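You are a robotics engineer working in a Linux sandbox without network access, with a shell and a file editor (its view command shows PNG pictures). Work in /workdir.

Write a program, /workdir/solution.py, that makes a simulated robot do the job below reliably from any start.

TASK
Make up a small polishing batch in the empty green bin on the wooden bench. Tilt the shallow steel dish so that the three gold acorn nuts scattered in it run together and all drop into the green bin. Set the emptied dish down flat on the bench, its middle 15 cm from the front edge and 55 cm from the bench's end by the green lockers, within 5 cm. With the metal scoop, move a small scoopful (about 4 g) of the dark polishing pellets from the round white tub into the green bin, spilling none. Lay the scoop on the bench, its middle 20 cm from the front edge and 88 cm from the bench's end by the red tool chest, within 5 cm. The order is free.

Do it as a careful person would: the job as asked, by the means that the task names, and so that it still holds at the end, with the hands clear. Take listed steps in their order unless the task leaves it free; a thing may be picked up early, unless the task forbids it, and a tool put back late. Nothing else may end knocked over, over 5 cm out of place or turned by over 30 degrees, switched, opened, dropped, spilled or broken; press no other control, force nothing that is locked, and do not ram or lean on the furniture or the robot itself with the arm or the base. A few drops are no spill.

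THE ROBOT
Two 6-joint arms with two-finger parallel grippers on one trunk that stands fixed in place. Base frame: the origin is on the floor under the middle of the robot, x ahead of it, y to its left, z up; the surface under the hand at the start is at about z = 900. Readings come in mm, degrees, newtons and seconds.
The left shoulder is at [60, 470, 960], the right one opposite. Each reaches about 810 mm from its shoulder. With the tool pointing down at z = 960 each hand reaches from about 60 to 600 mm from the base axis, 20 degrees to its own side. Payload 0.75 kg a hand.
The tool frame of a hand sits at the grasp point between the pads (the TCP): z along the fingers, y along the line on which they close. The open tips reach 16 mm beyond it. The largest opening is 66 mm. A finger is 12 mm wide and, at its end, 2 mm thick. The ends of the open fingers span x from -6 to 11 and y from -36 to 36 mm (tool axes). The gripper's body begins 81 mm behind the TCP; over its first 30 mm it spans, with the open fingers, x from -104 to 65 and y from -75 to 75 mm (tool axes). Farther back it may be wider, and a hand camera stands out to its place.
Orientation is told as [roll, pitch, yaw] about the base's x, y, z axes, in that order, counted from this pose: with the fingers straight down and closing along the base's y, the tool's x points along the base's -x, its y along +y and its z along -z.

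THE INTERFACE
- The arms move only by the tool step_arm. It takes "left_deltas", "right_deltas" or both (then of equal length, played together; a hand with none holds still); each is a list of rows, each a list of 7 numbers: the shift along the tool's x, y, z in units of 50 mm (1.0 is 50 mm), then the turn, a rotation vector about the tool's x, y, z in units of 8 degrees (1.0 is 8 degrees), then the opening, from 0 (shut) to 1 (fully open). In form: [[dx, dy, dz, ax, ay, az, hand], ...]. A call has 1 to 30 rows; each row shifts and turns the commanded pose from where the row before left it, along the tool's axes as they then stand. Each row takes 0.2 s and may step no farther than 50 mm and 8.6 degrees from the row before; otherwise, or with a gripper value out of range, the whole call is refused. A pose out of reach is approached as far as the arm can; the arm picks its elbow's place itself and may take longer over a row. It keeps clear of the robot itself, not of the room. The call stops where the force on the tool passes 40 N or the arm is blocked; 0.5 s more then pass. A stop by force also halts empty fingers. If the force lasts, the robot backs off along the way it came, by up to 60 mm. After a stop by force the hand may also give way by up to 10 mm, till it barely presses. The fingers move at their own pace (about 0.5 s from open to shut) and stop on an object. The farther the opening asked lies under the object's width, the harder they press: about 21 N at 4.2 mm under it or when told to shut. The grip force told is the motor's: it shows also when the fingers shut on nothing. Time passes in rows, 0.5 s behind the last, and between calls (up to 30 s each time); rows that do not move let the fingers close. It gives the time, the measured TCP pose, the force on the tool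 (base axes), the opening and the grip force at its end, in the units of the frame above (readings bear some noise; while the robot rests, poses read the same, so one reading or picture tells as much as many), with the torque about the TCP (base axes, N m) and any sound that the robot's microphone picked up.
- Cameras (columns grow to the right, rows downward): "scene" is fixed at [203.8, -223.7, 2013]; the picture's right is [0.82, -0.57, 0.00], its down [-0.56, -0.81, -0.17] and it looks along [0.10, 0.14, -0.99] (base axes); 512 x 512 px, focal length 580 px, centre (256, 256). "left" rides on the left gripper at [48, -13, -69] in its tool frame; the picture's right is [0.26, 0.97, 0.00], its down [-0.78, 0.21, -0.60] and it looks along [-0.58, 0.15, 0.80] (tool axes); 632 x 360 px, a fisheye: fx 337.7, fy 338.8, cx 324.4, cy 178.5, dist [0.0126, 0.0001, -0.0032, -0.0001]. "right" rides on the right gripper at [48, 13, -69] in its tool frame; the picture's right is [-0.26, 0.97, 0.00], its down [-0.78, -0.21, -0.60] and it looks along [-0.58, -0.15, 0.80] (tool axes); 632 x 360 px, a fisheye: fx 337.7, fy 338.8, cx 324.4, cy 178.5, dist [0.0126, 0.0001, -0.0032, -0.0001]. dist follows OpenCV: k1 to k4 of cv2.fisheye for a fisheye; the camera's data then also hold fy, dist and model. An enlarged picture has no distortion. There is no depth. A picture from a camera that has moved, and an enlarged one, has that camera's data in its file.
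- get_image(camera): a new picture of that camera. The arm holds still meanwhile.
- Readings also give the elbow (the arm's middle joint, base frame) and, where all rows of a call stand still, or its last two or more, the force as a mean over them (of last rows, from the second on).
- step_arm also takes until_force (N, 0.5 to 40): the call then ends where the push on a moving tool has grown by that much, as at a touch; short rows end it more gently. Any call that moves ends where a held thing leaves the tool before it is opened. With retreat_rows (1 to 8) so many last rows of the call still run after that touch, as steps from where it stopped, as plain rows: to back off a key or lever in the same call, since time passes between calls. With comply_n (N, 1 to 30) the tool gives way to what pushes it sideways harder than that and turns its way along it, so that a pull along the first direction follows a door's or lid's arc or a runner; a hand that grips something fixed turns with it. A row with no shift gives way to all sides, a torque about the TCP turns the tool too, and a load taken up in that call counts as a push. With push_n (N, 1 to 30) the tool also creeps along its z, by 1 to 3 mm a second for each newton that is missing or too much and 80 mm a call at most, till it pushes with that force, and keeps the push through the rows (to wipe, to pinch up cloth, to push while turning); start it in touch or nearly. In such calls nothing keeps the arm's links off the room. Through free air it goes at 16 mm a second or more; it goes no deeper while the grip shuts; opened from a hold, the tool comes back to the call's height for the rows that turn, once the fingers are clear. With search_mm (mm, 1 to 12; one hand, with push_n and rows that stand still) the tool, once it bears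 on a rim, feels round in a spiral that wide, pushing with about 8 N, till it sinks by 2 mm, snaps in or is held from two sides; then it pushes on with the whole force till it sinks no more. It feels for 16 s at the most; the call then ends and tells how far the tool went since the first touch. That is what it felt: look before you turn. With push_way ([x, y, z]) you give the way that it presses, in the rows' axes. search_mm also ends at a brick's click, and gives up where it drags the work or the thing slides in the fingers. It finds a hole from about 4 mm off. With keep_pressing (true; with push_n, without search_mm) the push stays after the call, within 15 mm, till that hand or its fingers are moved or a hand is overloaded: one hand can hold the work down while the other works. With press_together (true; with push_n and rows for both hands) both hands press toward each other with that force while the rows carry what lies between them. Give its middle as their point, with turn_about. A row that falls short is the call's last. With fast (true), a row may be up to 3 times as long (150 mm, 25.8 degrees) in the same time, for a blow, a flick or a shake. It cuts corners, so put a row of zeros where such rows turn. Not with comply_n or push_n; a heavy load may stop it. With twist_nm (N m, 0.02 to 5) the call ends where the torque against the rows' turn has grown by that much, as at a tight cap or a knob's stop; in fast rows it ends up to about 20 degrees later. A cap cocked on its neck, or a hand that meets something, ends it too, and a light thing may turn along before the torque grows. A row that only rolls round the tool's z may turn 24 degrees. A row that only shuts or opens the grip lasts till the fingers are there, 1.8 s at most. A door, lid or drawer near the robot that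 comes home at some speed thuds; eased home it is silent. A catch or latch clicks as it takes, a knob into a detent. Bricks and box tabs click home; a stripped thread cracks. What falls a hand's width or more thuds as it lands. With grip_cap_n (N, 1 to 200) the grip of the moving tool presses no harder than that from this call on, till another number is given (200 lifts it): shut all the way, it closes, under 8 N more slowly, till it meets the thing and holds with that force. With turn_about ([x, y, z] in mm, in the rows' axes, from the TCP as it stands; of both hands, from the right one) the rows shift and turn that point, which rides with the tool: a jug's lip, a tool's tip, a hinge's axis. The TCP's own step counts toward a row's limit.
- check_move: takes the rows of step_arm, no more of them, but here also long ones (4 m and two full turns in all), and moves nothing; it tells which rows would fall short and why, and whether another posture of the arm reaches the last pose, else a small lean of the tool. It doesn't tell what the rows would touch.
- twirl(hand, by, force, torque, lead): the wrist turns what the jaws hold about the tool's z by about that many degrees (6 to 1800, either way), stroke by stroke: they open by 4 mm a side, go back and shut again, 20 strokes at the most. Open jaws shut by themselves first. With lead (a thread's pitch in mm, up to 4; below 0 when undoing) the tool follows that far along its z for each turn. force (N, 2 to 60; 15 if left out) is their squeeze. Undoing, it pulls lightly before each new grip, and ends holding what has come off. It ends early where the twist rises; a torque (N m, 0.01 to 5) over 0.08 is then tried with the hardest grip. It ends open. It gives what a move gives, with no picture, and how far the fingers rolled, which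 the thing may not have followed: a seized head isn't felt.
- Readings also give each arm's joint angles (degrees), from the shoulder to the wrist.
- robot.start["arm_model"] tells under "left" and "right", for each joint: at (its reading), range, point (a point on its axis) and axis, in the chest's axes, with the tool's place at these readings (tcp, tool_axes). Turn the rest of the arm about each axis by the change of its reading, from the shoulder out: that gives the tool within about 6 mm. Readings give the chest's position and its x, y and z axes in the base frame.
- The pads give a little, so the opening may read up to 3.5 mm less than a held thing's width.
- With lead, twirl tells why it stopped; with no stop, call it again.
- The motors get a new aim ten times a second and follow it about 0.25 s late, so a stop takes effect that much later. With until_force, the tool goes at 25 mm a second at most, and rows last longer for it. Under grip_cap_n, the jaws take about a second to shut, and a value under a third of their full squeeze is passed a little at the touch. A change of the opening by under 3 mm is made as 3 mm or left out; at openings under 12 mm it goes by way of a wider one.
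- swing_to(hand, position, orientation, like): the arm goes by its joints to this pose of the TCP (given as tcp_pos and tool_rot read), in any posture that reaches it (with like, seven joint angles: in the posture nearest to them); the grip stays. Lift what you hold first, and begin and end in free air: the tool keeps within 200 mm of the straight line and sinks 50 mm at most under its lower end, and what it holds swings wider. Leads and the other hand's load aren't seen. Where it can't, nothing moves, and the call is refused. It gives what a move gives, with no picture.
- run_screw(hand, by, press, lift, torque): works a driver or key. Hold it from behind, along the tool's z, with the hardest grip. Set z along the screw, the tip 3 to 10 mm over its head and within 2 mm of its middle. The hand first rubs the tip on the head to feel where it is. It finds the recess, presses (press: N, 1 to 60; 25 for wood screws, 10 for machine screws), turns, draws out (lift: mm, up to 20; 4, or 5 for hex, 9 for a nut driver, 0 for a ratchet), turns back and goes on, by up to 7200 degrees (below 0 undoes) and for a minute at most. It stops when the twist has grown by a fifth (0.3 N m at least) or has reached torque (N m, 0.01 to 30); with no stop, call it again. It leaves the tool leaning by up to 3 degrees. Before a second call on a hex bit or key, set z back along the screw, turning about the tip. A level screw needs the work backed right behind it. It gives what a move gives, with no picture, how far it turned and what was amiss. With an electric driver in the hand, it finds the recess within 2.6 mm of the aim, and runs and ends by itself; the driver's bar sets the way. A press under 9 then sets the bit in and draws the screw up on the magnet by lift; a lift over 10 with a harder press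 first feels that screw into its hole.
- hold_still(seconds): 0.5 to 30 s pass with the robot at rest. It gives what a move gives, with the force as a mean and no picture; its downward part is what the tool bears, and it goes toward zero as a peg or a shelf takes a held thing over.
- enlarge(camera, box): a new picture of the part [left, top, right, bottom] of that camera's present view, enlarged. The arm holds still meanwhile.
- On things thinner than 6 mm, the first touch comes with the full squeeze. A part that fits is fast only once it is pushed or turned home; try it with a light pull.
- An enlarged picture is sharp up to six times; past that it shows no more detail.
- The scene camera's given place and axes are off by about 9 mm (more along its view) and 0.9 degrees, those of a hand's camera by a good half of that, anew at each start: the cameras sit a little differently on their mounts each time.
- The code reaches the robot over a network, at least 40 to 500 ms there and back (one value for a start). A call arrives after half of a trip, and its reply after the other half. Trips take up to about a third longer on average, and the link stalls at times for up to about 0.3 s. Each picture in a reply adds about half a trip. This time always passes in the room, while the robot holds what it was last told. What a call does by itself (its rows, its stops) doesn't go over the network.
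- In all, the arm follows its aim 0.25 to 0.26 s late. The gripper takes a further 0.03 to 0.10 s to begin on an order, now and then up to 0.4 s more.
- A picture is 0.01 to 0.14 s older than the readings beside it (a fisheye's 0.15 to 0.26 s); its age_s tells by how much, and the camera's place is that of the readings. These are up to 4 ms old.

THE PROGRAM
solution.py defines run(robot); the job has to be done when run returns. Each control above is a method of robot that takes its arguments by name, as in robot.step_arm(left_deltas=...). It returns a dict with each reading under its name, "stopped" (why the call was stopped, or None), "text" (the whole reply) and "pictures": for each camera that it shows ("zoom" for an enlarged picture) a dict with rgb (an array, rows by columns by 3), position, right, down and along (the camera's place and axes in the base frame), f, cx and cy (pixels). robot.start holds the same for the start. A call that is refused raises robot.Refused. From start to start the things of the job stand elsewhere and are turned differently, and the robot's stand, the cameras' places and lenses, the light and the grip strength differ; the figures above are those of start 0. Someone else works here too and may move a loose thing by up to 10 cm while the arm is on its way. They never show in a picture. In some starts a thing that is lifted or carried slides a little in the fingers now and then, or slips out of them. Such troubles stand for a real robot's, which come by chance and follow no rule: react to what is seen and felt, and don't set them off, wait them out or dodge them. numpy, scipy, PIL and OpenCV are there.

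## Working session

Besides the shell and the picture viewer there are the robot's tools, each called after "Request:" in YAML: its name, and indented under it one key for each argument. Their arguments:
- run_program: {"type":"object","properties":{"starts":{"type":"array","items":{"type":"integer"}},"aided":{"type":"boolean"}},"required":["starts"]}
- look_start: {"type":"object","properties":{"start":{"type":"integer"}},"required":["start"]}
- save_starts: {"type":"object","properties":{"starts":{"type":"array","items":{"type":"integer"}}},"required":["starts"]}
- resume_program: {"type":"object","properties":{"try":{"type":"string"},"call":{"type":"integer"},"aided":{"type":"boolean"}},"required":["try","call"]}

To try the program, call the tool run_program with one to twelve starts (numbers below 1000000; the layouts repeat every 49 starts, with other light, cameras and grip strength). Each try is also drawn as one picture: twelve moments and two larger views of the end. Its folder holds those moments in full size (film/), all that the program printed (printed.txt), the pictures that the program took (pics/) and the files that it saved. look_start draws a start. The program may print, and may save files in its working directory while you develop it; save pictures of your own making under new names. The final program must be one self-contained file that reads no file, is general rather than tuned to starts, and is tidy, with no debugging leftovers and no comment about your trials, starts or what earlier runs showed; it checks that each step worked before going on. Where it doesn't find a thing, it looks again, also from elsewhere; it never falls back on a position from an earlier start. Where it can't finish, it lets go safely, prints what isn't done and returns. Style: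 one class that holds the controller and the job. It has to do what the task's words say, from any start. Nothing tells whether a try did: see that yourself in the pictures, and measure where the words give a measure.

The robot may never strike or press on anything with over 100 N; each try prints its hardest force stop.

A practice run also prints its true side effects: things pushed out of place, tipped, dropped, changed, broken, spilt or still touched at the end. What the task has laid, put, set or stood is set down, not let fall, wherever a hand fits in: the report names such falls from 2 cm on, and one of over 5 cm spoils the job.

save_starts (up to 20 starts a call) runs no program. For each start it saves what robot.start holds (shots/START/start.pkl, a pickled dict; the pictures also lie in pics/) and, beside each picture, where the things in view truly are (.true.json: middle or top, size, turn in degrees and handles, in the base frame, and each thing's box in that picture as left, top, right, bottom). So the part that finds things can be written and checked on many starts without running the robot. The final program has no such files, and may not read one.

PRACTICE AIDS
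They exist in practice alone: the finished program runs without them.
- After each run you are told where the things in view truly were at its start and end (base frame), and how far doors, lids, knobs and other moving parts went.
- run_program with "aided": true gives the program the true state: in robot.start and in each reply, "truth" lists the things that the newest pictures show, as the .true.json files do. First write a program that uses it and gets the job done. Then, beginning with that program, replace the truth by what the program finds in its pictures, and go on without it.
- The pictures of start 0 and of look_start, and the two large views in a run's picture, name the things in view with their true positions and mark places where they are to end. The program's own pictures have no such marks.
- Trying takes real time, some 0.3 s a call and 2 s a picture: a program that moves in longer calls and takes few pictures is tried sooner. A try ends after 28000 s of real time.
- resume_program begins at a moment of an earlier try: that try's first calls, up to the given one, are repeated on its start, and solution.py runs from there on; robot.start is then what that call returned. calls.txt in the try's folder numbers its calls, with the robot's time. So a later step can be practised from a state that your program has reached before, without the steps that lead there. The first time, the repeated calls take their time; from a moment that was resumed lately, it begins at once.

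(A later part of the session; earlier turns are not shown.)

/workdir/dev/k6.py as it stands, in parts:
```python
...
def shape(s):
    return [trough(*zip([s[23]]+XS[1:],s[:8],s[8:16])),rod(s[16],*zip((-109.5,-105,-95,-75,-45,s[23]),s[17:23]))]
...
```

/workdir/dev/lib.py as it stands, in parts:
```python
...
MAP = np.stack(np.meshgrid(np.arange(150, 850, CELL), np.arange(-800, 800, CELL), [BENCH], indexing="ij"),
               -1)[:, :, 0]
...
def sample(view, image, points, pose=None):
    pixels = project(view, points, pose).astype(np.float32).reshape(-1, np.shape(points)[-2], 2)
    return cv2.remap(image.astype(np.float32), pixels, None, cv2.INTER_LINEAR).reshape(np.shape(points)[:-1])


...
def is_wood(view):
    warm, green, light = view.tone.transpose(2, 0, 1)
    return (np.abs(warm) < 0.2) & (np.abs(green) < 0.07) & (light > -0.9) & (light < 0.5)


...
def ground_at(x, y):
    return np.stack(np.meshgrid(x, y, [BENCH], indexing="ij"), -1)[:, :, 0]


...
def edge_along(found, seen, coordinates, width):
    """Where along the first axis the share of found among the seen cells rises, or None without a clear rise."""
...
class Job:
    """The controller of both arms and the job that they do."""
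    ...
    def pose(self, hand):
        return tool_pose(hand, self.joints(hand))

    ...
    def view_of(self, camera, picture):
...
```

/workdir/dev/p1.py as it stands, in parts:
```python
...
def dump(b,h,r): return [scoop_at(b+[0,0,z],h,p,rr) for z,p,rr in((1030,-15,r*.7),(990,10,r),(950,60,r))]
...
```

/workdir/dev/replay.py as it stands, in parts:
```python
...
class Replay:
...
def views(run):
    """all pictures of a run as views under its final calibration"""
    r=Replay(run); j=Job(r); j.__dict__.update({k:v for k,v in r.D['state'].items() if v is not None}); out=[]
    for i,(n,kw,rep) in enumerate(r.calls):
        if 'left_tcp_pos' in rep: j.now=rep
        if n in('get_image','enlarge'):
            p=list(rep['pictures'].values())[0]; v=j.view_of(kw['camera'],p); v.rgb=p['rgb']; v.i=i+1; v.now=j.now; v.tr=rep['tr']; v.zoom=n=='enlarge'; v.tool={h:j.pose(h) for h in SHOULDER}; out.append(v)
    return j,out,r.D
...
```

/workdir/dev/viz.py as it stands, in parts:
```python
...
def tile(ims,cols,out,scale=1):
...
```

```bash
cd /workdir/src; cat c_pick.py c_work.py
```

```text
    def peer(self, hand, name, *offsets):
        """Bring a hand's camera to the first offset from a thing that it reaches, to see it beyond the fingers."""
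        middle, turn = self.things[name]
        across, poses = turn[:, 1 if name == "dish" else 0], []
        for offset, sign in product(np.array(offsets), (1, -1)):
            aimed = Rotation.align_vectors([-offset, sign * across], [BEYOND_FINGERS, [1, 0, 0]], [np.inf, 1])[0]
            poses.append(chain((middle + offset, aimed.as_matrix()), inverse(self.wide[hand].given)))
        self.jaws[hand] = 1.0
        self.swing({hand: joints_for(hand, max(poses, key=lambda pose: min(ease(hand, [pose]), 8)))})

    def inspect(self, name):
        """A close picture from above of the bin or the dish, and its pose in that picture."""
        for offset in ([-15, 20, 320], [-40, 0, 340], [0, 45, 300]):
            self.search(name)
            self.peer("left", name, *(offset + k * np.array([-22, 26, -13]) for k in range(4)))
            view = self.look_at("left", self.things[name][0], 85)
            pose, confirmed, denied = self.fit_on_bench(name, [(view, self.evidence(view, name))], self.things[name])
            self.park()
            if confirmed > 0.35 and denied < 0.2 and np.linalg.norm(pose[0] - self.things[name][0]) < 25:
                return view, pose
        raise RuntimeError(f"the {name} was not seen from above")

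    def watch(self, hand):
        """Turn the idle hand's camera on the work, and keep its picture and the scene camera's for comparing."""
        self.peer(hand, "bin", [-80, 380 * np.sign(SHOULDER[hand][1]), 300])
        self.watched = [self.look("scene"), self.look(hand)]

    def stands(self, name):
        """Whether a thing still stands in its place; if it has been moved, bare bench shows where it was."""
        for before in self.watched:
            body = (silhouette(before, name, self.things[name]) > 0) & (self.evidence(before, name) > 0.5)
            bare = self.evidence(self.look(before.camera), name) < -0.5
            if np.sum(body & bare) > 0.1 * body.sum() + 30:
                self.find(name, self.watched[1].camera)
                return False
        return True

    def check_stands(self, name):
        if not self.stands(name):
            raise RuntimeError(f"the {name} has been moved")

    # ---- taking up and setting down

    def holds(self, hand):
        return self.now[hand + "_width"] > 1.0 and self.now[hand + "_grip_force"] > 5

    def merit(self, name, grasp, way, *ignored):
        """The smallest margin of the joints, the gripper and the held thing along the thing's way."""
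        tool = [chain(pose, grasp) for pose in way]
        margin = ease(HAND_FOR[name], tool)
        if margin < 0:
            return margin - 100
        gaps = [self.clearance(np.vstack([place(pose, GRIPPER) for pose in tool]), name) - 8,
                self.clearance(np.vstack([place(pose, np.vstack(SHAPES[name])[::3]) for pose in way]), name, *ignored)]
        return min(margin, 2 * min(gaps))

    def merit_at(self, name, grasp, pose):
        return self.merit(name, grasp, [shifted(pose, 60 * UP), pose])

    def grasp(self, name):
        return inverse(self.held[name])

    def check_hold(self, name, arrived):
        if not self.holds(HAND_FOR[name]):
            raise RuntimeError(f"the {name} is not in the hand")
        if not arrived:
            raise RuntimeError(f"the {name} was stopped on its way")

    def carry(self, name, *poses, step=25.0, swing=6.0):
        """Take the held thing through poses."""
        hand = HAND_FOR[name]
        way = between([chain(self.pose(hand), self.held[name]), *poses], step, swing)
        self.check_hold(name, self.play({hand: [joints_for(hand, chain(pose, self.grasp(name))) for pose in way]}))

    def bring(self, name, pose):
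        """Take the held thing by the joints to a pose, in an arc that clears what stands between."""
        def score(rise):
            points = np.vstack([place(tool_pose(hand, q), body) for q in straight + rise * arc])
            return min(self.clearance(points, name), points[:, 2].min() - BENCH - 40, 30) - 0.1 * rise

        hand = HAND_FOR[name]
        straight = sweep(self.joints(hand), joints_for(hand, chain(pose, self.grasp(name))))
        arc = np.sin(np.linspace(0, np.pi, len(straight) + 1))[1:, None] * [0, -1, 0, 0, 0, 0]
        body = np.vstack([place(self.held[name], np.vstack(SHAPES[name])), GRIPPER])
        self.check_hold(name, self.play({hand: straight + max(range(0, 25, 4), key=score) * arc}))

    def sight_scoop(self, grasp):
        """The scoop's pose as the camera of the hand that is to take it sees it from close by."""
        seen = self.things["scoop"]
        lookouts = [chain(seen, ([-15, 0, 33] - distance * grasp[1][:, 2], grasp[1])) for distance in (85, 70, 55)]
        self.travel("right", max(lookouts, key=lambda pose: min(ease("right", [pose]), 3)))
        view = self.look("right")
        pose, confirmed, denied = self.fit_on_bench("scoop", [(view, self.evidence(view, "scoop"))], seen, close=True)
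        if confirmed < 0.35 or denied > 0.12 or np.linalg.norm(pose[0] - seen[0]) > 30:
            raise RuntimeError("the scoop has been moved")
        return pose

    def refit_scoop(self):
        """Measure how the scoop sits between the fingers, in whose plane it may slide and turn, if it shows there."""
        def pose_of(x):
            return chain(tool, chain((np.array([x[0], 0, x[1]]), ry(x[2])), self.held["scoop"]))

        view, tool = self.look("right"), self.pose("right")
        pose, confirmed, denied = fit_outline("scoop", [(view, self.evidence(view, "scoop"))], pose_of, [3, 5, 8],
                                              np.array([8, 12, 20]))
        if confirmed < 0.15 or denied > 0.15:
            return False
        self.held["scoop"] = chain(inverse(tool), pose)
        return True

    def take(self, name, grasp):
        """Grip and lift a thing; the grasp is the tool's pose in the thing's frame."""
        hand = HAND_FOR[name]
        self.jaws[hand] = OPENING[name]
        if name == "scoop":
            pose = self.sight_scoop(grasp)
        else:
            pose = self.things[name]
            self.travel(hand, chain(pose, shifted(grasp, 60 * UP)))
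        for height in (40, 24, 10, 0):
            if not self.move(hand, chain(pose, shifted(grasp, height * UP)), step=15):
                raise RuntimeError(f"the fingers met something at the {name}")
            if height == 40:
                self.check_stands(name)
        self.grip(hand, 0.0)
        self.held[name] = inverse(grasp)
        if not (self.holds(hand) and (self.refit_scoop() if name == "scoop" else self.stands(name))):
            del self.held[name]
            raise RuntimeError(f"the {name} was not gripped as planned")
        self.carry(name, shifted(pose, 15 * UP), step=8)
        self.carry(name, shifted(pose, 100 * UP))

    def resting_places(self, name):
        """The poses in which a thing may end, each with a penalty for its distance from the goal."""
        headings = range(0, 360, 15) if name == "scoop" else (0, -10, 10, -20, 20)
        return [((self.goal(name) + [dx, dy, 0], rz(heading)), 0.3 * np.hypot(dx, dy))
                for dx, dy, heading in product((0, -20, 20), (0, -20, 20), headings)]

    def goal(self, name):
        if name == "dish":
            return np.array([self.front + 150, self.ends["left"] - 550, BENCH])
        return np.array([self.front + 200, self.ends["right"] + 880, BENCH])

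    def put_down(self, name):
        """Set the held thing down at its goal, turned so that it can be taken again."""
        def score(option):
            pose, penalty = option
            grasps = [self.grasp(name)] + DIGGING_GRASPS[:1] * (name == "scoop")
            return min(*(self.merit_at(name, grasp, pose) for grasp in grasps), 20) - penalty

        hand = HAND_FOR[name]
        pose, _ = max(self.resting_places(name), key=score)
        self.bring(name, shifted(pose, 100 * UP))
        self.carry(name, shifted(pose, 45 * UP))
        if name == "scoop":
            self.refit_scoop()
        self.carry(name, shifted(pose, 12 * UP), step=12)
        self.move(hand, chain(shifted(pose, -1 * UP), self.grasp(name)), step=5, until_force=10)
        self.things[name] = pose

    def release(self, name):
        """Open the fingers and take the hand away."""
        hand = HAND_FOR[name]
        self.grip(hand, OPENING[name])
        self.held.pop(name, None)
        pose = self.pose(hand)
        self.move(hand, shifted(pose, -6 * pose[1][:, 2]), shifted(pose, 60 * UP - 10 * pose[1][:, 2]), step=15)
        self.park()

    def attempt(self, step, *arguments):
        """Run a step and tell whether it came to its end."""
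        try:
            step(*arguments)
        except (RuntimeError, self.robot.Refused) as trouble:
            print(f"Interrupted: {trouble}")
            return False
        return True

    def handle(self, name, grasp, *work):
        """Take a thing, work with it, set it down at its goal and clear the hand; tells whether the work was done."""
        self.watch(OTHER[HAND_FOR[name]])
        done = self.attempt(self.take, name, grasp) and (not work or self.attempt(*work))
        for _ in range(3):
            if name not in self.held or not self.holds(HAND_FOR[name]) or self.attempt(self.put_down, name):
                break
        self.release(name)
        return done

    # ---- the job

    def plan_dig(self, grasp, push):
        """The best way to plunge the scoop's nose to the tub's floor, push it ahead and lift out what it has taken."""
        stations = [(0, 115, 55), (-10, 62, 78), (-10, 45, 78), (-10, 6, 78), (0.6 * push - 10, 6, 78),
                    (0.9 * push - 10, 9, 60), (push - 10, 18, 45), (5, 60, 45), (0, 62, 76), (5, 62, 45), (5, 100, 45)]
        ways = [scoop_way(self.things["tub"][0], heading, stations) for heading in range(120, 270, 10)]
        return max(ways, key=lambda way: self.merit("scoop", grasp, way, "tub"))

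    def plan_tipping(self, grasp, vessel):
        """The best way to tip the scoop out over a vessel, carried there as level as the arm allows."""
        def way(heading, pitch):
            stations = [(-25, rim + 40, pitch), (-32, rim + 8, 80), (-32, rim + 6, 108)]
            return scoop_way(self.things[vessel][0], heading, stations)

        rim = SHAPES[vessel][0][:, 2].max()
        return way(*max(product(range(170, 260, 10), range(45, 75, 5)),
                        key=lambda plan: min(self.merit("scoop", grasp, way(*plan), vessel), 10) - 0.4 * plan[1]))

    def tip_scoop(self, vessel):
        """Empty the scoop into a vessel, unless that has been moved."""
        way = self.plan_tipping(self.grasp("scoop"), vessel)
        self.carry("scoop", way[0], step=12, swing=2)
        if not self.stands(vessel):
            return False
        self.carry("scoop", *way[1:], step=10, swing=2.5)
        self.carry("scoop", way[1], shifted(way[0], 20 * UP))
        return True

    def ladle(self, push):
        way = self.plan_dig(self.grasp("scoop"), push)
        self.bring("scoop", way[0])
        self.check_stands("tub")
        self.carry("scoop", way[1])
        self.carry("scoop", way[2])
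        self.attempt(lambda: self.carry("scoop", *way[3:7], step=6.4, swing=3))
        self.carry("scoop", *way[7:], swing=5)
        if not self.tip_scoop("bin"):
            self.carry("scoop", shifted(way[-1], 20 * UP), step=12, swing=2)
            self.tip_scoop("tub")
            raise RuntimeError("the bin has been moved")

    def add_pellets(self):
        """Move pellets till the bin holds a small scoopful; the longer the scoop's push, the more it takes."""
        count, extra = len(pellets_in(*self.inspect("bin"))), 0
        for _ in range(10):
            if count >= ENOUGH_PELLETS:
                return
            self.search("tub")
            scoop = self.search("scoop")
            grasp = max(DIGGING_GRASPS, key=lambda grasp: min(self.merit_at("scoop", grasp, scoop), 12))
            if self.merit_at("scoop", grasp, scoop) < -50:
                self.handle("scoop", max(SHIFTING_GRASPS, key=lambda grasp: self.merit_at("scoop", grasp, scoop)))
                continue
            done = self.handle("scoop", grasp, self.ladle, min(max(18 - 2.6 * count, 2) + extra, 22))
            before, count = count, len(pellets_in(*self.inspect("bin")))
            extra = 0 if count > before else min(extra + 3 * done, 9)
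        if count < ENOUGH_PELLETS:
            raise RuntimeError(f"the bin holds only {count} pellets")

    def plan_pour(self, grasp):
        """The best way to tilt the dish over one corner, in which the nuts gather, across the bin; and its merit."""
        middle, turn = self.things["bin"]
        plans = []
        for heading in range(-90, -185, -10):
            way = dish_way(middle, heading, [(120, 0), (85, 60), (67, 90), (65, 120)])
            askew = abs((heading - bearing(turn[:, 0])) % 180 - 90)
            plans.append((min(self.merit("dish", grasp, way, "bin"), 8) - 0.1 * askew, way))
        return max(plans, key=lambda plan: plan[0])

    def pour(self):
        _, way = self.plan_pour(self.grasp("dish"))
        self.carry("dish", way[0], step=20, swing=4)
        self.check_stands("bin")
        self.carry("dish", *way[1:3], swing=4)
        self.carry("dish", way[3], swing=1.5)
        self.carry("dish", *way[2::-1], swing=8)

    def add_nuts(self):
        """Pour from the dish till it is empty."""
        def score(grasp):
            room = np.linalg.norm((nuts - grasp[0] - [5, -12, 0])[:, :2], axis=1).min() - 24
            return min(self.merit_at("dish", grasp, dish), self.plan_pour(grasp)[0], room) - 0.05 * abs(grasp[0][0])

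        for _ in range(6):
            view, dish = self.inspect("dish")
            nuts = nuts_in(view, "dish", dish)
            if not len(nuts):
                break
            self.things["dish"] = dish
            self.search("bin")
            self.handle("dish", max(DISH_GRASPS, key=score), self.pour)
        view, pose = self.inspect("bin")
        if len(nuts_in(view, "bin", pose)) < 3:
            raise RuntimeError("not all three nuts are seen in the bin")

    def tidy(self, name):
        """See that a thing lies at its goal, and else take it there."""
        for _ in range(4):
            pose = self.search(name)
            if np.linalg.norm((pose[0] - self.goal(name))[:2]) < 36:
                return
            grasps = DISH_GRASPS if name == "dish" else DIGGING_GRASPS + SHIFTING_GRASPS
            self.handle(name, max(grasps, key=lambda grasp: self.merit_at(name, grasp, pose)))
        raise RuntimeError(f"the {name} is not at its goal")

    def prepare(self):
        self.survey()
        for name in SHAPES:
            self.search(name)
        self.map_clutter()

    def do(self):
        if not self.attempt(self.prepare):
            print("Not done: the whole job")
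            return
        steps = {"moving the pellets": [self.add_pellets], "pouring the nuts": [self.add_nuts],
                 "laying the scoop in its place": [self.tidy, "scoop"],
                 "setting the dish in its place": [self.tidy, "dish"]}
        for title, step in steps.items():
            if not self.attempt(*step):
                print(f"Not done: {title}")
```

```bash
cd /workdir/src; cat harness.py x10.py x11.py; cd ../dev; for f in rp.py mk.py r22.py replay.py k11.py; do echo "## $f"; cat $f; done; ls ../runs | tail -30
```

```text
import pickle, time, traceback
np.set_printoptions(precision=1, suppress=True, linewidth=220)
NAMES={'tub':'tub of tumbling media','bin':'finished bin','dish':'parts dish','scoop':'flour scoop'}
class Tap:
    def __init__(s,r): s.r=r; s.start=r.start; s.Refused=r.Refused; s.calls=[]; s.tr={}; s.note(r.start)
    def note(s,rep):
        t=rep.get('truth') or []
        if isinstance(t,dict): t=t['things']
        d={}
        for x in t: d.setdefault(x['name'],[]).append(x)
        s.tr.update(d); return {k:v for k,v in d.items() if k in NAMES.values() or 'nut' in k}
    def __getattr__(s,n):
        def f(**kw):
            rep=getattr(s.r,n)(**kw); t=s.note(rep)
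            s.calls.append((n,kw if n!='step_arm' else {},{**{k:v for k,v in rep.items() if k not in('truth','text')},'tr':t}))
            if rep.get('stopped') and 'as much as was asked' not in rep['stopped']: print('STOP',len(s.calls),rep['stopped'][11:70])
            return rep
        return f
def T(j,name): return j.robot.tr[NAMES[name]][0]
def run(robot):
    j=Job(Tap(robot)); j.marks=[]
    try: experiment(j)
    except Exception: traceback.print_exc(limit=-3,file=__import__('sys').stdout)
    pickle.dump(dict(start={k:v for k,v in robot.start.items()},calls=j.robot.calls,marks=j.marks,state={k:getattr(j,k,None) for k in('zero','mount','wood','things','held','front','ends')}),open('log.pkl','wb'))
def spy(j):
    g=globals()
    def wrap(o,n,after):
        f=o[n] if isinstance(o,dict) else getattr(o,n)
        def w(*a,**k):
            r=f(*a,**k); after(r,*a); return r
        o.__setitem__(n,w) if isinstance(o,dict) else setattr(o,n,w)
    def mark(t): j.marks.append((t,len(j.robot.calls)-1)); print(t,end='; ')
    wrap(g,'pellets_in',lambda r,*a:mark('pel %d'%len(r)))
    wrap(g,'nuts_in',lambda r,v,n,p:mark('%s nuts %d'%(n,len(r))))
    wrap(j,'release',lambda r,n:print('#%d'%len(j.robot.calls),end=' '))
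    f=j.ladle
    def ladle(p): print('push %.0f'%p,end=' '); f(p)
    j.ladle=ladle
def experiment(j):
    spy(j); j.do(); print()
def get(j):
    for _ in range(5):
        s=j.search('scoop','right'); g=max(DIGGING_GRASPS,key=lambda g:j.merit_at('scoop',g,s))
        try: j.take('scoop',g); return g
        except RuntimeError as e: print(e); j.release('scoop')
def experiment(j):
    j.prepare(); s=j.things['scoop']; g=max(DIGGING_GRASPS,key=lambda g:j.merit_at('scoop',g,s))
    j.peer('left','tub',[-170,340,380]); g=get(j); tub=j.things['tub'][0]
    j.bring('scoop',j.plan_dig(g)[1][0])
    m,hd=max((min(j.merit('scoop',g,scoop_way(tub,a,[(10,100,45)]),'tub'),12)-.1*abs(a-130),a) for a in range(120,270,10)); print(hd,round(m))
    for l in (10,10,0,5,15,0,10,20):
        way=j.plan_dig(g,l)[1]
        j.carry('scoop',way[1]); j.settle('right',chain(way[1],g),2)
        j.carry('scoop',*way[2:6],step=6.4,swing=3); j.carry('scoop',*way[6:],swing=5)
        w=scoop_way(tub,hd,[(10,100,45)]); j.carry('scoop',*w)
        j.look_at('left',place(w[0],[95,0,10]),60); j.marks.append(('l %d'%l,len(j.robot.calls)))
        j.carry('scoop',way[-1],*scoop_way(tub,bearing(way[0][1][:,1])-90,[(-10,65,70),(-10,62,106),(-10,65,78)]),swing=7)
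## rp.py
# replay a run with the run's own solution.py and trace finds: rp.py run from to
import sys,types,pickle,numpy as np,cv2
from replay import Replay,tile,drawn
run,a,b=sys.argv[1],int(sys.argv[2]),int(sys.argv[3]); show=[int(x) for x in sys.argv[4:]]
M=types.ModuleType('m'); exec(open(f'/workdir/runs/{run}/solution.py').read(),M.__dict__)
r=Replay(run); j=M.Job(M.Tap(r)); j.marks=[]; ims=[]; M.print=lambda *x,**k:(print(r.i,*x) if a<=r.i<=b else None)
def truth(name):
    for c in r.calls[:r.i][::-1]:
        if M.NAMES[name] in c[2]['tr']: return c[2]['tr'][M.NAMES[name]][0]
f=j.fit_on_bench
def fit(name,sights,guess):
    p,c,d=f(name,sights,guess)
    if a<=r.i<=b:
        t=truth(name); print(r.i,name,[v.camera for v,_ in sights],p[0][:2].round(),round(M.bearing(p[1][:,0])),'true',t['centre'][:2],t['yaw'],round(c,2),round(d,2))
        if r.i in show:
            for v,e in sights: ims.extend([drawn(v,[(name,p)]),np.uint8(127+127*np.clip(e,-1,1))])
    return p,c,d
j.fit_on_bench=fit
g=M.agreement
class Done(BaseException): pass
old=r.__class__.__getattr__
def ga(s,n):
    if s.i>b: raise Done
    return old(s,n)
r.__class__.__getattr__=ga
try: M.experiment(j)
except Done: pass
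if ims: tile(ims,min(len(ims),6),'m.png',.5)
## mk.py
from replay import *
import sys,glob,os
ims=[]; cols=int(sys.argv[1]); only=os.environ.get('ONLY','')
for pat in sys.argv[2:]:
  for run in sorted(os.path.basename(p) for p in glob.glob('/workdir/runs/'+pat)):
    D=Replay(run).D
    for name,i in D['marks']:
        if only not in name: continue
        n,kw,rep=[c for c in D['calls'][:i+1] if c[0] in('enlarge','get_image')][-1]
        im=list(rep['pictures'].values())[0]['rgb']; h,w=im.shape[:2]
        if h==w: im=im[h//2-190:h//2+190,w//2-220:w//2+220]
        im=np.uint8(255*(im/255.)**.7); cv2.putText(im,run[9:]+' '+name,(5,25),0,.9,(255,255,0),2); ims.append(im)
c=min(cols,len(ims)); tile(ims,c,'m.png',min(1,1900/c/max(i.shape[1] for i in ims)))
## r22.py
from replay import *
import sys
run,a,b=sys.argv[1],int(sys.argv[2]),int(sys.argv[3]); name=sys.argv[4] if len(sys.argv)>4 else 'flour scoop'; h='right' if 'scoop' in name else 'left'
D=Replay(run).D
for i,(n,kw,rep) in enumerate(D['calls']):
    if a<=i+1<=b:
        t=rep['tr'].get(name,[{}])[0]
        print(i+1,n[:6],rep.get('clock'),*([rep[h+'_tcp_pos'],rep[h+'_width'],rep[h+'_grip_force'],rep[h+'_contact_force']] if h+'_width' in rep else []),t.get('centre'),t.get('yaw'),t.get('tilt'),rep.get('sound',''),(rep.get('stopped') or '')[:70])
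## replay.py
from lib import *
import pickle
np.set_printoptions(precision=1, suppress=True, linewidth=220)
from viz import tile
class Replay:
    class Refused(Exception): pass
    def __init__(s,run):
        s.D=pickle.load(open(f'/workdir/runs/{run}/log.pkl','rb')); s.start=s.D['start']; s.calls=s.D['calls']; s.i=0
    def __getattr__(s,n):
        def f(**kw):
            c=s.calls[s.i]; s.i+=1; assert c[0]==n,(c[0],n,s.i); return c[2]
        return f
def views(run):
    """all pictures of a run as views under its final calibration"""
    r=Replay(run); j=Job(r); j.__dict__.update({k:v for k,v in r.D['state'].items() if v is not None}); out=[]
    for i,(n,kw,rep) in enumerate(r.calls):
        if 'left_tcp_pos' in rep: j.now=rep
        if n in('get_image','enlarge'):
            p=list(rep['pictures'].values())[0]; v=j.view_of(kw['camera'],p); v.rgb=p['rgb']; v.i=i+1; v.now=j.now; v.tr=rep['tr']; v.zoom=n=='enlarge'; v.tool={h:j.pose(h) for h in SHOULDER}; out.append(v)
    return j,out,r.D
def drawn(v,items,scale=1,parts=FACES):
    im=cv2.resize(v.rgb,None,fx=scale,fy=scale,interpolation=cv2.INTER_CUBIC)
    for name,pose in items:
        for u in contour(v,parts[name],pose,2.)[0]: cv2.circle(im,tuple(np.round((u+.5)*scale*8-4).astype(int)),7,(255,0,255),-1,cv2.LINE_AA,3)
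    return im
## k11.py
# last scene zoom around the bin in each run
from replay import *
import sys,glob,os
ims=[]
for pat in sys.argv[2:]:
  for run in sorted(os.path.basename(p) for p in glob.glob('/workdir/runs/'+pat)):
    D=Replay(run).D; best=None
    for n,kw,rep in D['calls'][35:]:
        if n=='enlarge' and kw['camera']=='scene':
            p=rep['pictures']['zoom']; t=rep['tr'].get('finished bin')
            if t:
                from viz import proj
                if np.abs(proj(p,t[0]['centre'])-256).max()<45: best=p['rgb']
    im=np.uint8(255*(best/255.)**.7); cv2.putText(im,run[1:].replace('_start',':'),(5,25),0,.9,(255,255,0),2); ims.append(im)
tile(ims,int(sys.argv[1]),'m.png',.9)
022_start13
023_start0
023_start7
023_start9
024_start0
024_start24
024_start9
025_start0
025_start7
025_start9
026_start0
026_start9
027_start0
027_start6
028_start0
028_start6
029_start16
029_start24
029_start33
029_start48
029_start6
029_start7
030_start16
030_start2
030_start21
030_start33
030_start34
030_start39
030_start48
030_start6
```

```bash
cd /workdir/dev; sed -i 's/def fit(name,sights,guess):/def fit(name,sights,guess,**k):/; s/p,c,d=f(name,sights,guess)/p,c,d=f(name,sights,guess,**k)/' rp.py
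cat > q1.py <<'E'
from replay import *
import sys
run=sys.argv[1]
j,V,D=views(run)
v=[v for v in V if v.camera=='scene' and not v.zoom][1]
print(v.i, j.front)
found=sample(v,is_wood(v),MAP[:150]); seen=sample(v,np.ones(v.tone.shape[:2]),MAP[:150])
print((found.sum(1)/np.maximum(seen.sum(1),1)*100).round().astype(int))
a=np.dstack([sample(v,v.rgb[...,k],MAP[:200]) for k in range(3)]).astype(np.uint8)
b=np.dstack([np.uint8(255*sample(v,is_wood(v),MAP[:200]))]*3)
tile([cv2.resize(v.rgb,None,fx=1.5,fy=1.5),np.vstack([a,b])],2,'m.png',1)
E
rm -f m.png; python3 q1.py 030_start21; cat ../runs/030_start2/printed.txt
```

```text
27 183.0
[ 0  0  0  0  0  0  0  0  0  0  0  0  0  0  0  0  5 24 44 65 81 83 79 57 38 35 34 33 33 33 37 56 76 79 79 78 75 74 82 88 92 93 93 93 92 92 91 91 91 91 90 90 90 89 89 89 89 89 89 89 88 88 88 88 88 88
 88 88 85 81 80 80 79 79 79 79 79 79 79 79 78 71 67 66 65 64 64 63 63 63 62 62 62 62 62 62 61 61 61 61 61 61 61 61 61 61 61 61 62 62 63 63 63 63 62 62 62 62 63 64 64 65 65 66 67 68 69 69 69 70 71 72
 73 74 74 74 74 74 74 74 74 75 75 76 77 77 79 84 87 88]
pel 0; STOP 64 row 6 (right hand): the held thing left the tool; the comma
Interrupted: the scoop is not in the hand
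#68 pel 1; push 15 #114 pel 2; Interrupted: the scoop was not found
Not done: moving the pellets
dish nuts 3; #193 dish nuts 0; bin nuts 3; Interrupted: the scoop was not found
Not done: laying the scoop in its place
```

View /workdir/dev/m.png

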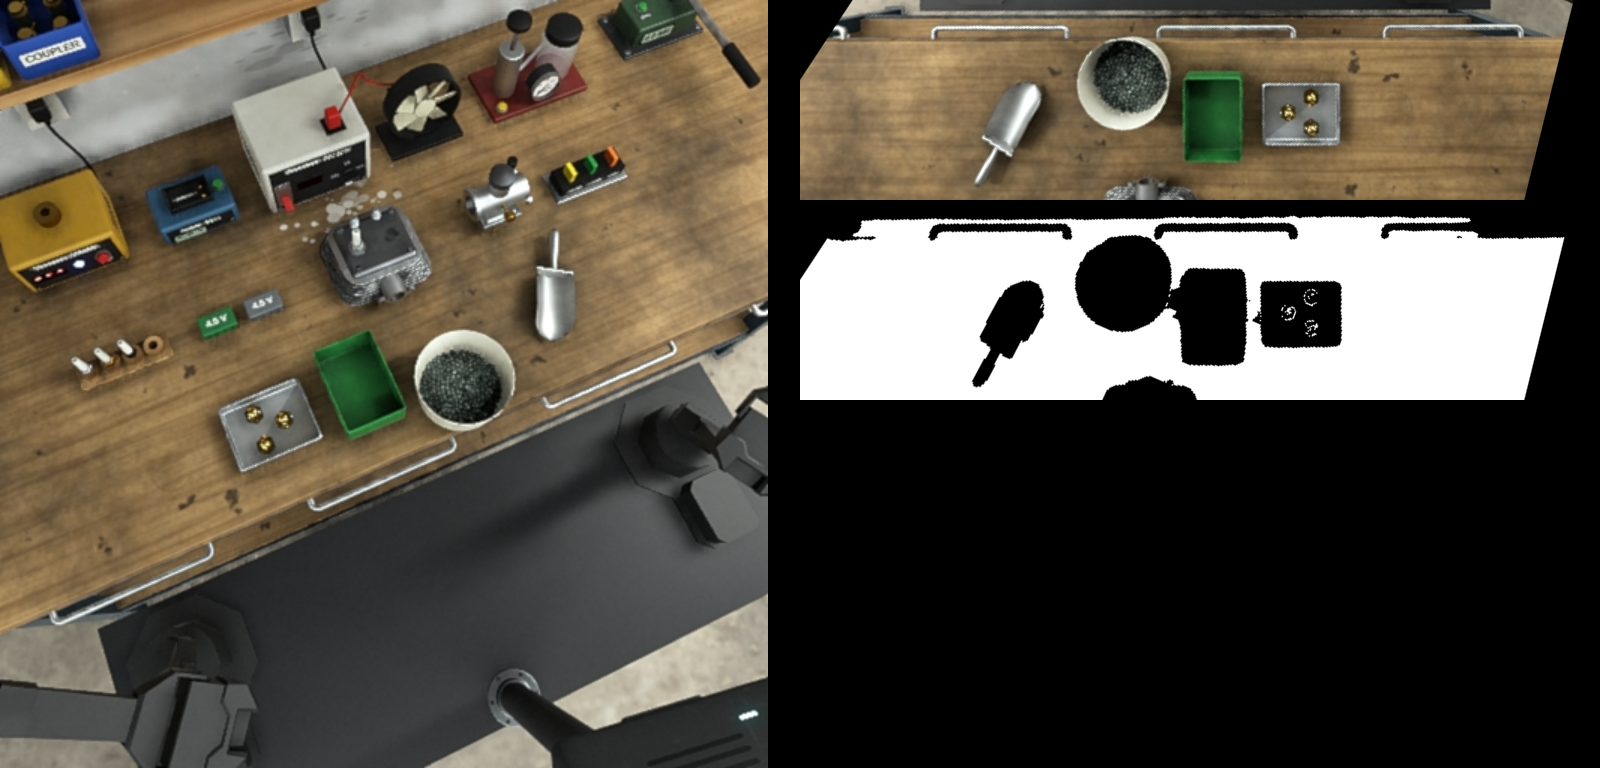

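```bash
cd /workdir/dev; cat > q2.py <<'E'
from replay import *
import sys,glob,os,pickle
out=[]
for p in sorted(glob.glob('/workdir/runs/0[23][0-9]_*')):
    run=os.path.basename(p)
    if run<'022': continue
    try:
        r=Replay(run); j=Job(r); j.__dict__.update({k:v for k,v in r.D['state'].items() if v is not None})
        cs=[c for c in r.calls if c[0]=='get_image' and c[1]['camera']=='scene']
        v=j.view_of('scene',cs[1][2]['pictures']['scene'])
        t=r.start['truth']; t=t['things'] if isinstance(t,dict) else t
        b=[x for x in t if 'bench' in x['name']]
        out.append((run,v,j.front,b[0]['top'][0]-400 if b else None))
    except Exception as e: print(run,repr(e))
pickle.dump(out,open('fronts.pkl','wb'))
ims=[]
for run,v,f,tf in out:
    print(run,f,tf)
    if tf is None: continue
    G=ground_at(tf+np.arange(-70,50,1.),np.arange(-800,800,2.))
    a=np.dstack([sample(v,v.rgb[...,k],G) for k in range(3)]).astype(np.uint8).copy(); a[70,:60]=255; cv2.putText(a,run,(5,115),0,.6,(255,255,0),1); ims.append(a)
tile(ims,2,'m.png',1)
E
rm -f m.png; python3 q2.py
```

```text
022_start0 229.0 230.0
022_start11 227.0 230.0
022_start13 231.0 230.0
023_start0 227.0 230.0
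023_start7 285.0 280.0
023_start9 325.0 330.0
024_start0 227.0 230.0
024_start24 277.0 280.0
024_start9 325.0 330.0
025_start0 227.0 230.0
025_start7 285.0 280.0
025_start9 325.0 330.0
026_start0 227.0 230.0
026_start9 325.0 330.0
027_start0 229.0 230.0
027_start6 329.0 330.0
028_start0 227.0 230.0
028_start6 329.0 330.0
029_start16 325.0 330.0
029_start24 277.0 280.0
029_start33 319.0 330.0
029_start48 323.0 330.0
029_start6 329.0 330.0
029_start7 285.0 280.0
030_start16 325.0 330.0
030_start2 335.0 330.0
030_start21 183.0 230.0
030_start33 319.0 330.0
030_start34 317.0 330.0
030_start39 271.0 280.0
030_start48 325.0 330.0
030_start6 331.0 330.0
```

View /workdir/dev/m.png

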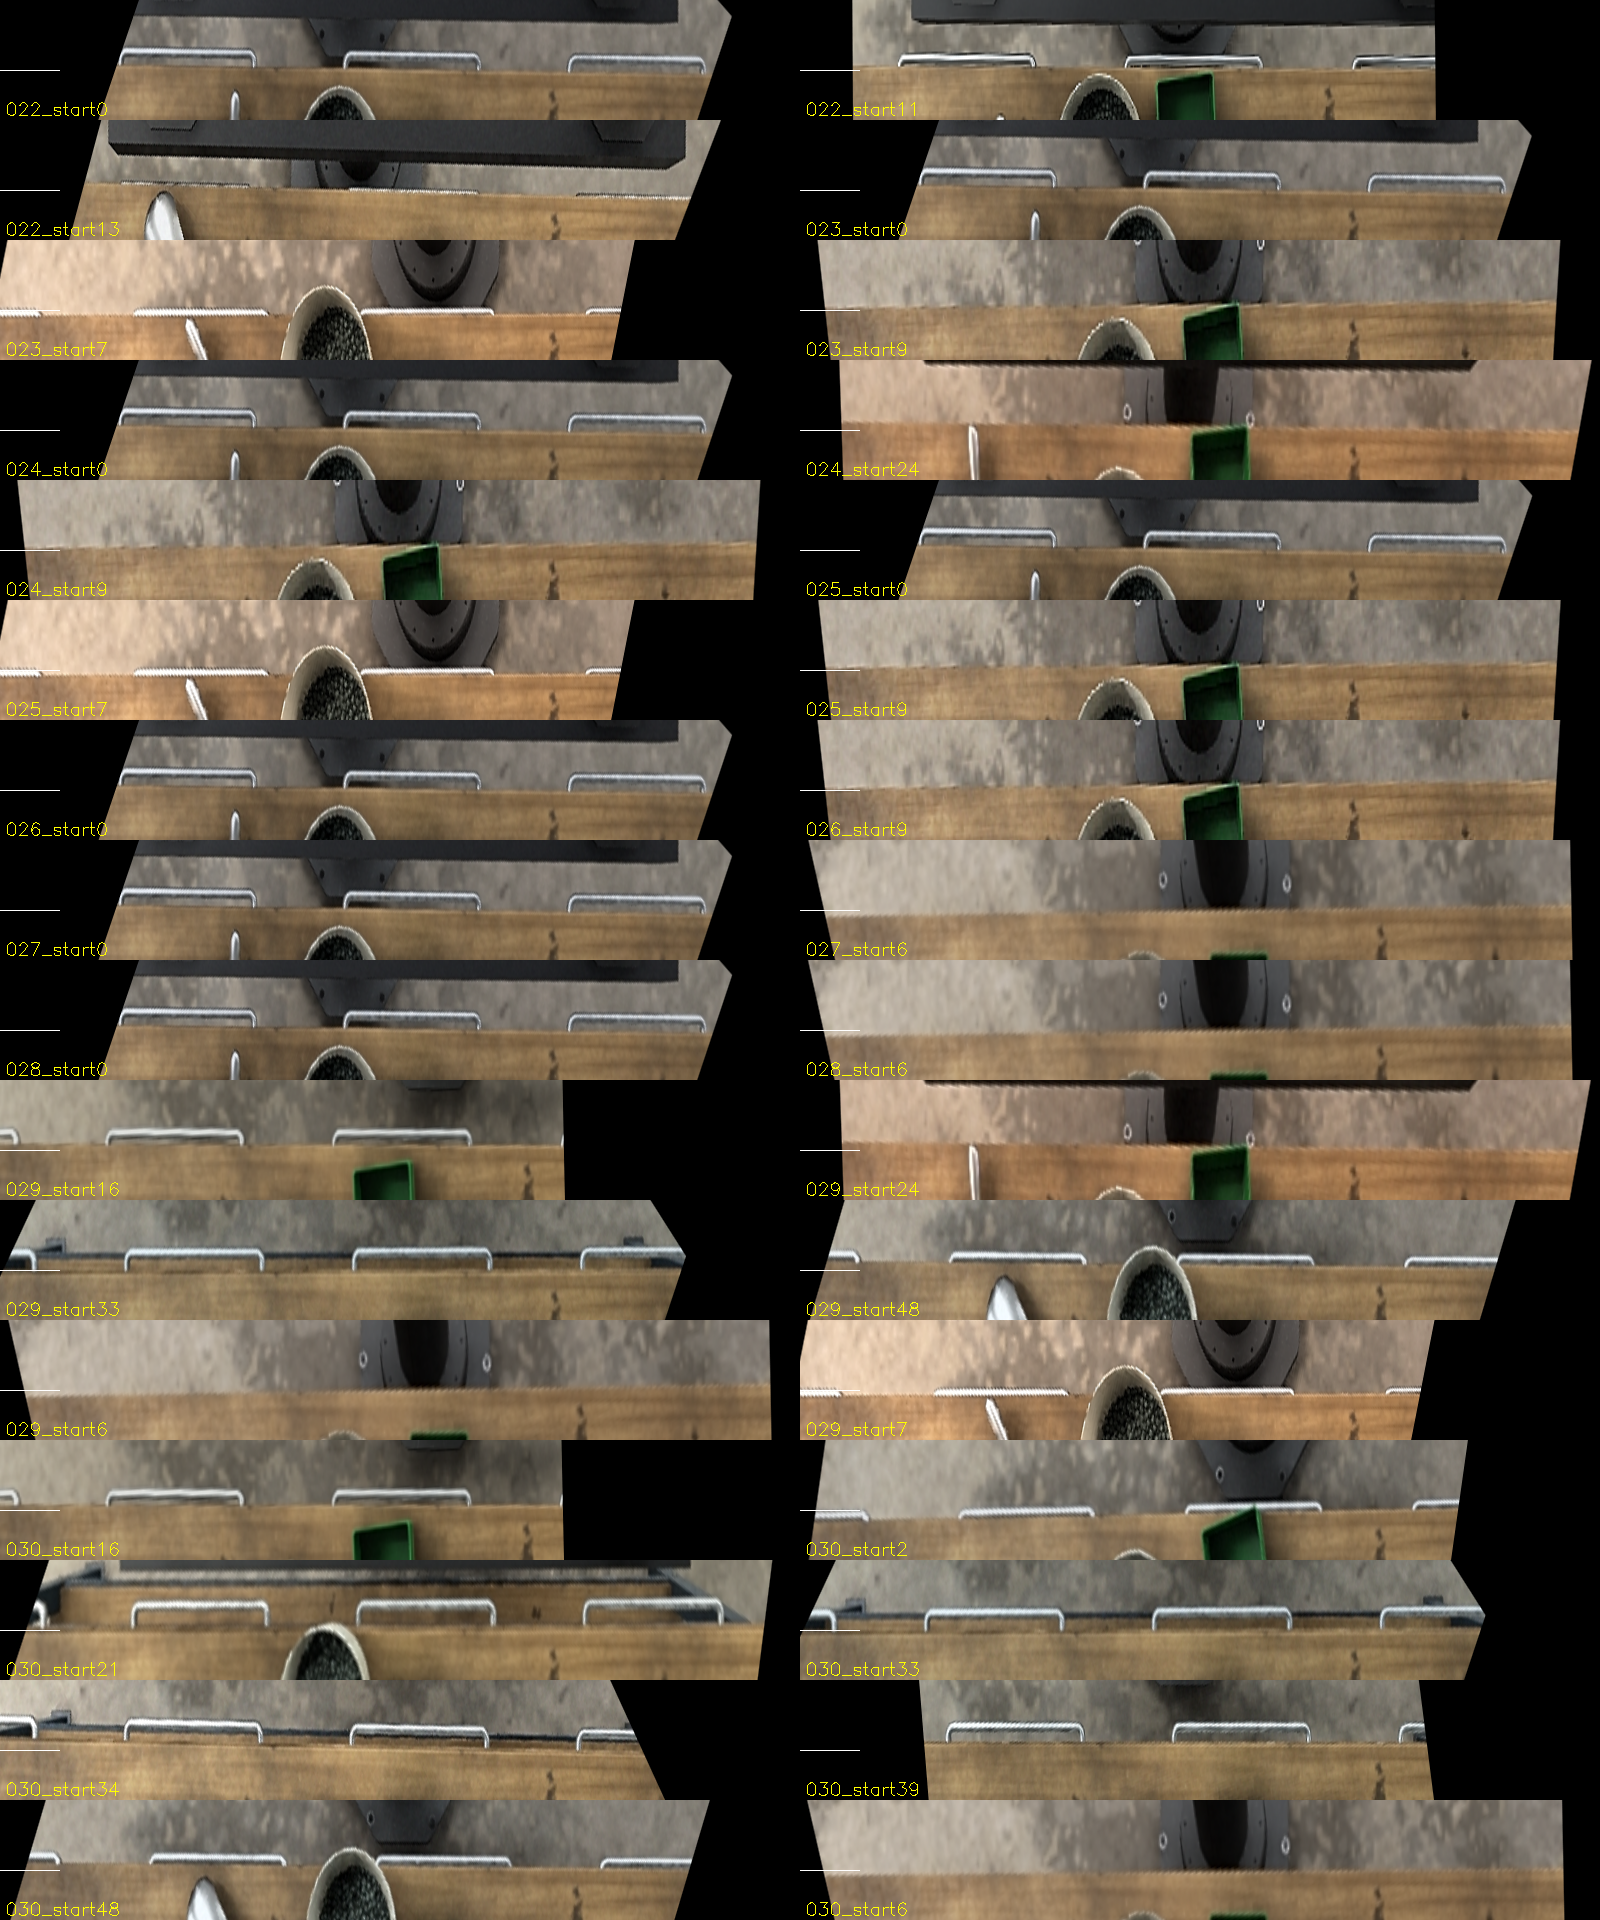

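```bash
cd /workdir/dev; cat > q3.py <<'E'
from replay import *
import sys,glob,os,pickle
F={r:tf for r,v,f,tf in pickle.load(open('fronts.pkl','rb'))}
for run in ['030_start21','030_start33','030_start34','030_start39','030_start2','029_start7','029_start24','028_start0','022_start13','022_start11','030_start6']:
    r=Replay(run); j=Job(r); j.__dict__.update({k:v for k,v in r.D['state'].items() if v is not None}); o=[]
    for i,(n,kw,rep) in enumerate(r.calls[:32]):
        if 'left_tcp_pos' in rep: j.now=rep
        if n=='get_image':
            v=j.view_of(kw['camera'],rep['pictures'][kw['camera']])
            seen=sample(v,np.ones(v.tone.shape[:2]),MAP[:150])*(np.linalg.norm(MAP[:150]-v.pose[0],axis=2)<(700 if v.camera!='scene' else 1e4))
            f=edge_along(sample(v,is_wood(v),MAP[:150]),seen,MAP[:,0,0],10)
            o.append('%s%d:%s'%(v.camera[0],v.pose[0][0],'-' if f is None else int(f-F[run])))
    print(run,F[run],*o)
E
python3 q3.py
```

```text
030_start21 230.0 s38:-47 l319:- r318:- l330:1 r334:3 l302:199 r299:- l301:- r295:3 l295:-1 r297:1 l516:5 r513:- s38:-47 l377:5 r356:- s38:-47
030_start33 330.0 s213:-11 l321:1 r326:1 l332:1 r330:1 l305:- r307:- l302:-3 r291:-3 l295:-7 r289:-11 l510:5 r505:5 s213:-11 l377:-1 r347:- s213:-11
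030_start34 330.0 s222:-13 l326:- r316:-3 l333:1 r333:-7 l307:- r297:- l294:1 r290:-15 l298:-5 r289:-15 l509:5 r499:-5 s222:-13 l377:7 r347:- s222:-13
030_start39 280.0 s221:-9 l313:- r313:- l328:-5 r323:-5 l300:- r293:- l295:-5 r293:29 l293:-5 r288:-7 l508:-5 r508:-5 s221:-9 l376:-5 r352:- s221:-9
030_start2 330.0 s440:5 l321:3 r317:-1 l330:-1 r329:5 l306:- r295:- l298:-5 r289:29 l287:-11 r293:-9 l505:1 r516:7 s440:5 l374:-3 r348:- s440:5
029_start7 280.0 s422:5 l322:- r318:- l328:3 r332:5 l300:- r303:- l299:3 r299:5 l292:1 r298:3 l509:7 r516:7 s422:5 l377:-1 r352:- s422:5
029_start24 280.0 s626:-3 l318:- r312:51 l328:-1 r331:-7 l301:- r292:- l301:1 r297:-7 l292:-1 r296:-5 l514:3 r507:-3 s626:-3 l381:1 r358:- s626:-3
028_start0 230.0 s205:-3 l313:- r306:- l327:3 r329:-3 l290:- r286:- l294:- r293:51 l291:3 r293:-3 l516:7 r514:1 s205:-3 l378:3 r353:- s205:-3
022_start13 230.0 s434:1 l326:- r307:- l329:7 r336:-3 l305:- r295:- l297:87 r297:- l294:9 r296:-3 l516:11 r510:1 s434:1 l372:17 r349:- s434:1
022_start11 230.0 s291:-3 l316:- r312:- l328:1 r321:-1 l298:- r289:191 l295:71 r294:- l288:1 r287:- l515:5 r514:- s291:-3 l378:3 r347:- s291:-3
030_start6 330.0 s700:1 l321:- r326:- l330:-1 r339:3 l300:- r309:- l292:-7 r295:-3 l290:-7 r294:-9 l507:1 r506:5 s700:1 l373:-3 r350:- s700:1
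```

```bash
cd /workdir/dev; rm -f m.png; python3 rp.py 030_start2 114 150 119 120 121 122 123 124 125 2>&1 | head -60
```

```text
114 #114
115 bin ['scene'] [421.  85.] 13 true [418.0, 83.0] -77.0 0.6 0.01
117 bin ['left'] [420.  87.] 13 true [418.0, 83.0] -77.0 0.68 0.01
118 pel 2
119 tub ['scene'] [ 457. -105.] 0 true [456.0, -106.0] 85.0 0.71 0.0
120 scoop ['scene'] [ 536. -310.] 45 true [529.0, -311.0] -136.0 0.76 0.19
121 scoop ['scene'] [ 539. -309.] 44 true [529.0, -311.0] -136.0 0.67 0.04
121 scoop ['scene'] [ 589. -254.] -126 true [529.0, -311.0] -136.0 0.67 0.3
121 scoop ['scene'] [ 700. -293.] -73 true [529.0, -311.0] -136.0 0.63 0.34
122 scoop ['scene'] [ 586. -253.] -125 true [529.0, -311.0] -136.0 0.52 0.34
125 scoop ['scene', 'right'] [ 536. -310.] 45 true [529.0, -311.0] -136.0 0.77 0.18
126 scoop ['scene', 'right'] [ 540. -309.] 43 true [529.0, -311.0] -136.0 0.74 0.07
126 scoop ['scene', 'right'] [ 590. -256.] -131 true [529.0, -311.0] -136.0 0.61 0.5
126 scoop ['scene', 'right'] [ 700. -294.] -72 true [529.0, -311.0] -136.0 0.63 0.32
130 scoop ['scene', 'right'] [ 536. -310.] 46 true [529.0, -311.0] -136.0 0.77 0.19
131 scoop ['scene', 'right'] [ 537. -308.] 46 true [529.0, -311.0] -136.0 0.68 0.09
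131 scoop ['scene', 'right'] [ 590. -262.] -130 true [529.0, -311.0] -136.0 0.53 0.61
131 scoop ['scene', 'right'] [682. -99.] 2 true [529.0, -311.0] -136.0 0.5 0.19
134 scoop ['scene', 'right'] [ 536. -310.] 46 true [529.0, -311.0] -136.0 0.78 0.2
135 scoop ['scene', 'right'] [ 534. -310.] 48 true [529.0, -311.0] -136.0 0.66 0.11
135 scoop ['scene', 'right'] [ 588. -263.] -129 true [529.0, -311.0] -136.0 0.63 0.36
135 scoop ['scene', 'right'] [ 547. -315.] 67 true [529.0, -311.0] -136.0 0.42 0.52
136 scoop ['scene', 'right'] [ 585. -256.] -124 true [529.0, -311.0] -136.0 0.53 0.39
139 scoop ['scene', 'right'] [ 536. -310.] 46 true [529.0, -311.0] -136.0 0.77 0.24
140 scoop ['scene', 'right'] [ 538. -310.] 44 true [529.0, -311.0] -136.0 0.58 0.27
140 scoop ['scene', 'right'] [ 565. -255.] -106 true [529.0, -311.0] -136.0 0.45 0.35
140 scoop ['scene', 'right'] [ 685. -298.] -58 true [529.0, -311.0] -136.0 0.55 0.45
141 scoop ['scene', 'right'] [ 567. -251.] -106 true [529.0, -311.0] -136.0 0.4 0.37
144 scoop ['scene', 'right'] [ 536. -310.] 45 true [529.0, -311.0] -136.0 0.77 0.19
145 scoop ['scene', 'right'] [ 538. -310.] 44 true [529.0, -311.0] -136.0 0.65 0.06
145 scoop ['scene', 'right'] [ 586. -263.] -129 true [529.0, -311.0] -136.0 0.64 0.26
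145 scoop ['scene', 'right'] [ 700. -294.] -72 true [529.0, -311.0] -136.0 0.63 0.33
146 scoop ['scene', 'right'] [ 586. -256.] -131 true [529.0, -311.0] -136.0 0.5 0.44
149 scoop ['scene', 'right'] [ 536. -310.] 45 true [529.0, -311.0] -136.0 0.78 0.18
150 scoop ['scene', 'right'] [ 538. -310.] 44 true [529.0, -311.0] -136.0 0.66 0.04
150 scoop ['scene', 'right'] [ 585. -260.] -131 true [529.0, -311.0] -136.0 0.64 0.28
150 scoop ['scene', 'right'] [ 702. -293.] -75 true [529.0, -311.0] -136.0 0.61 0.37
```

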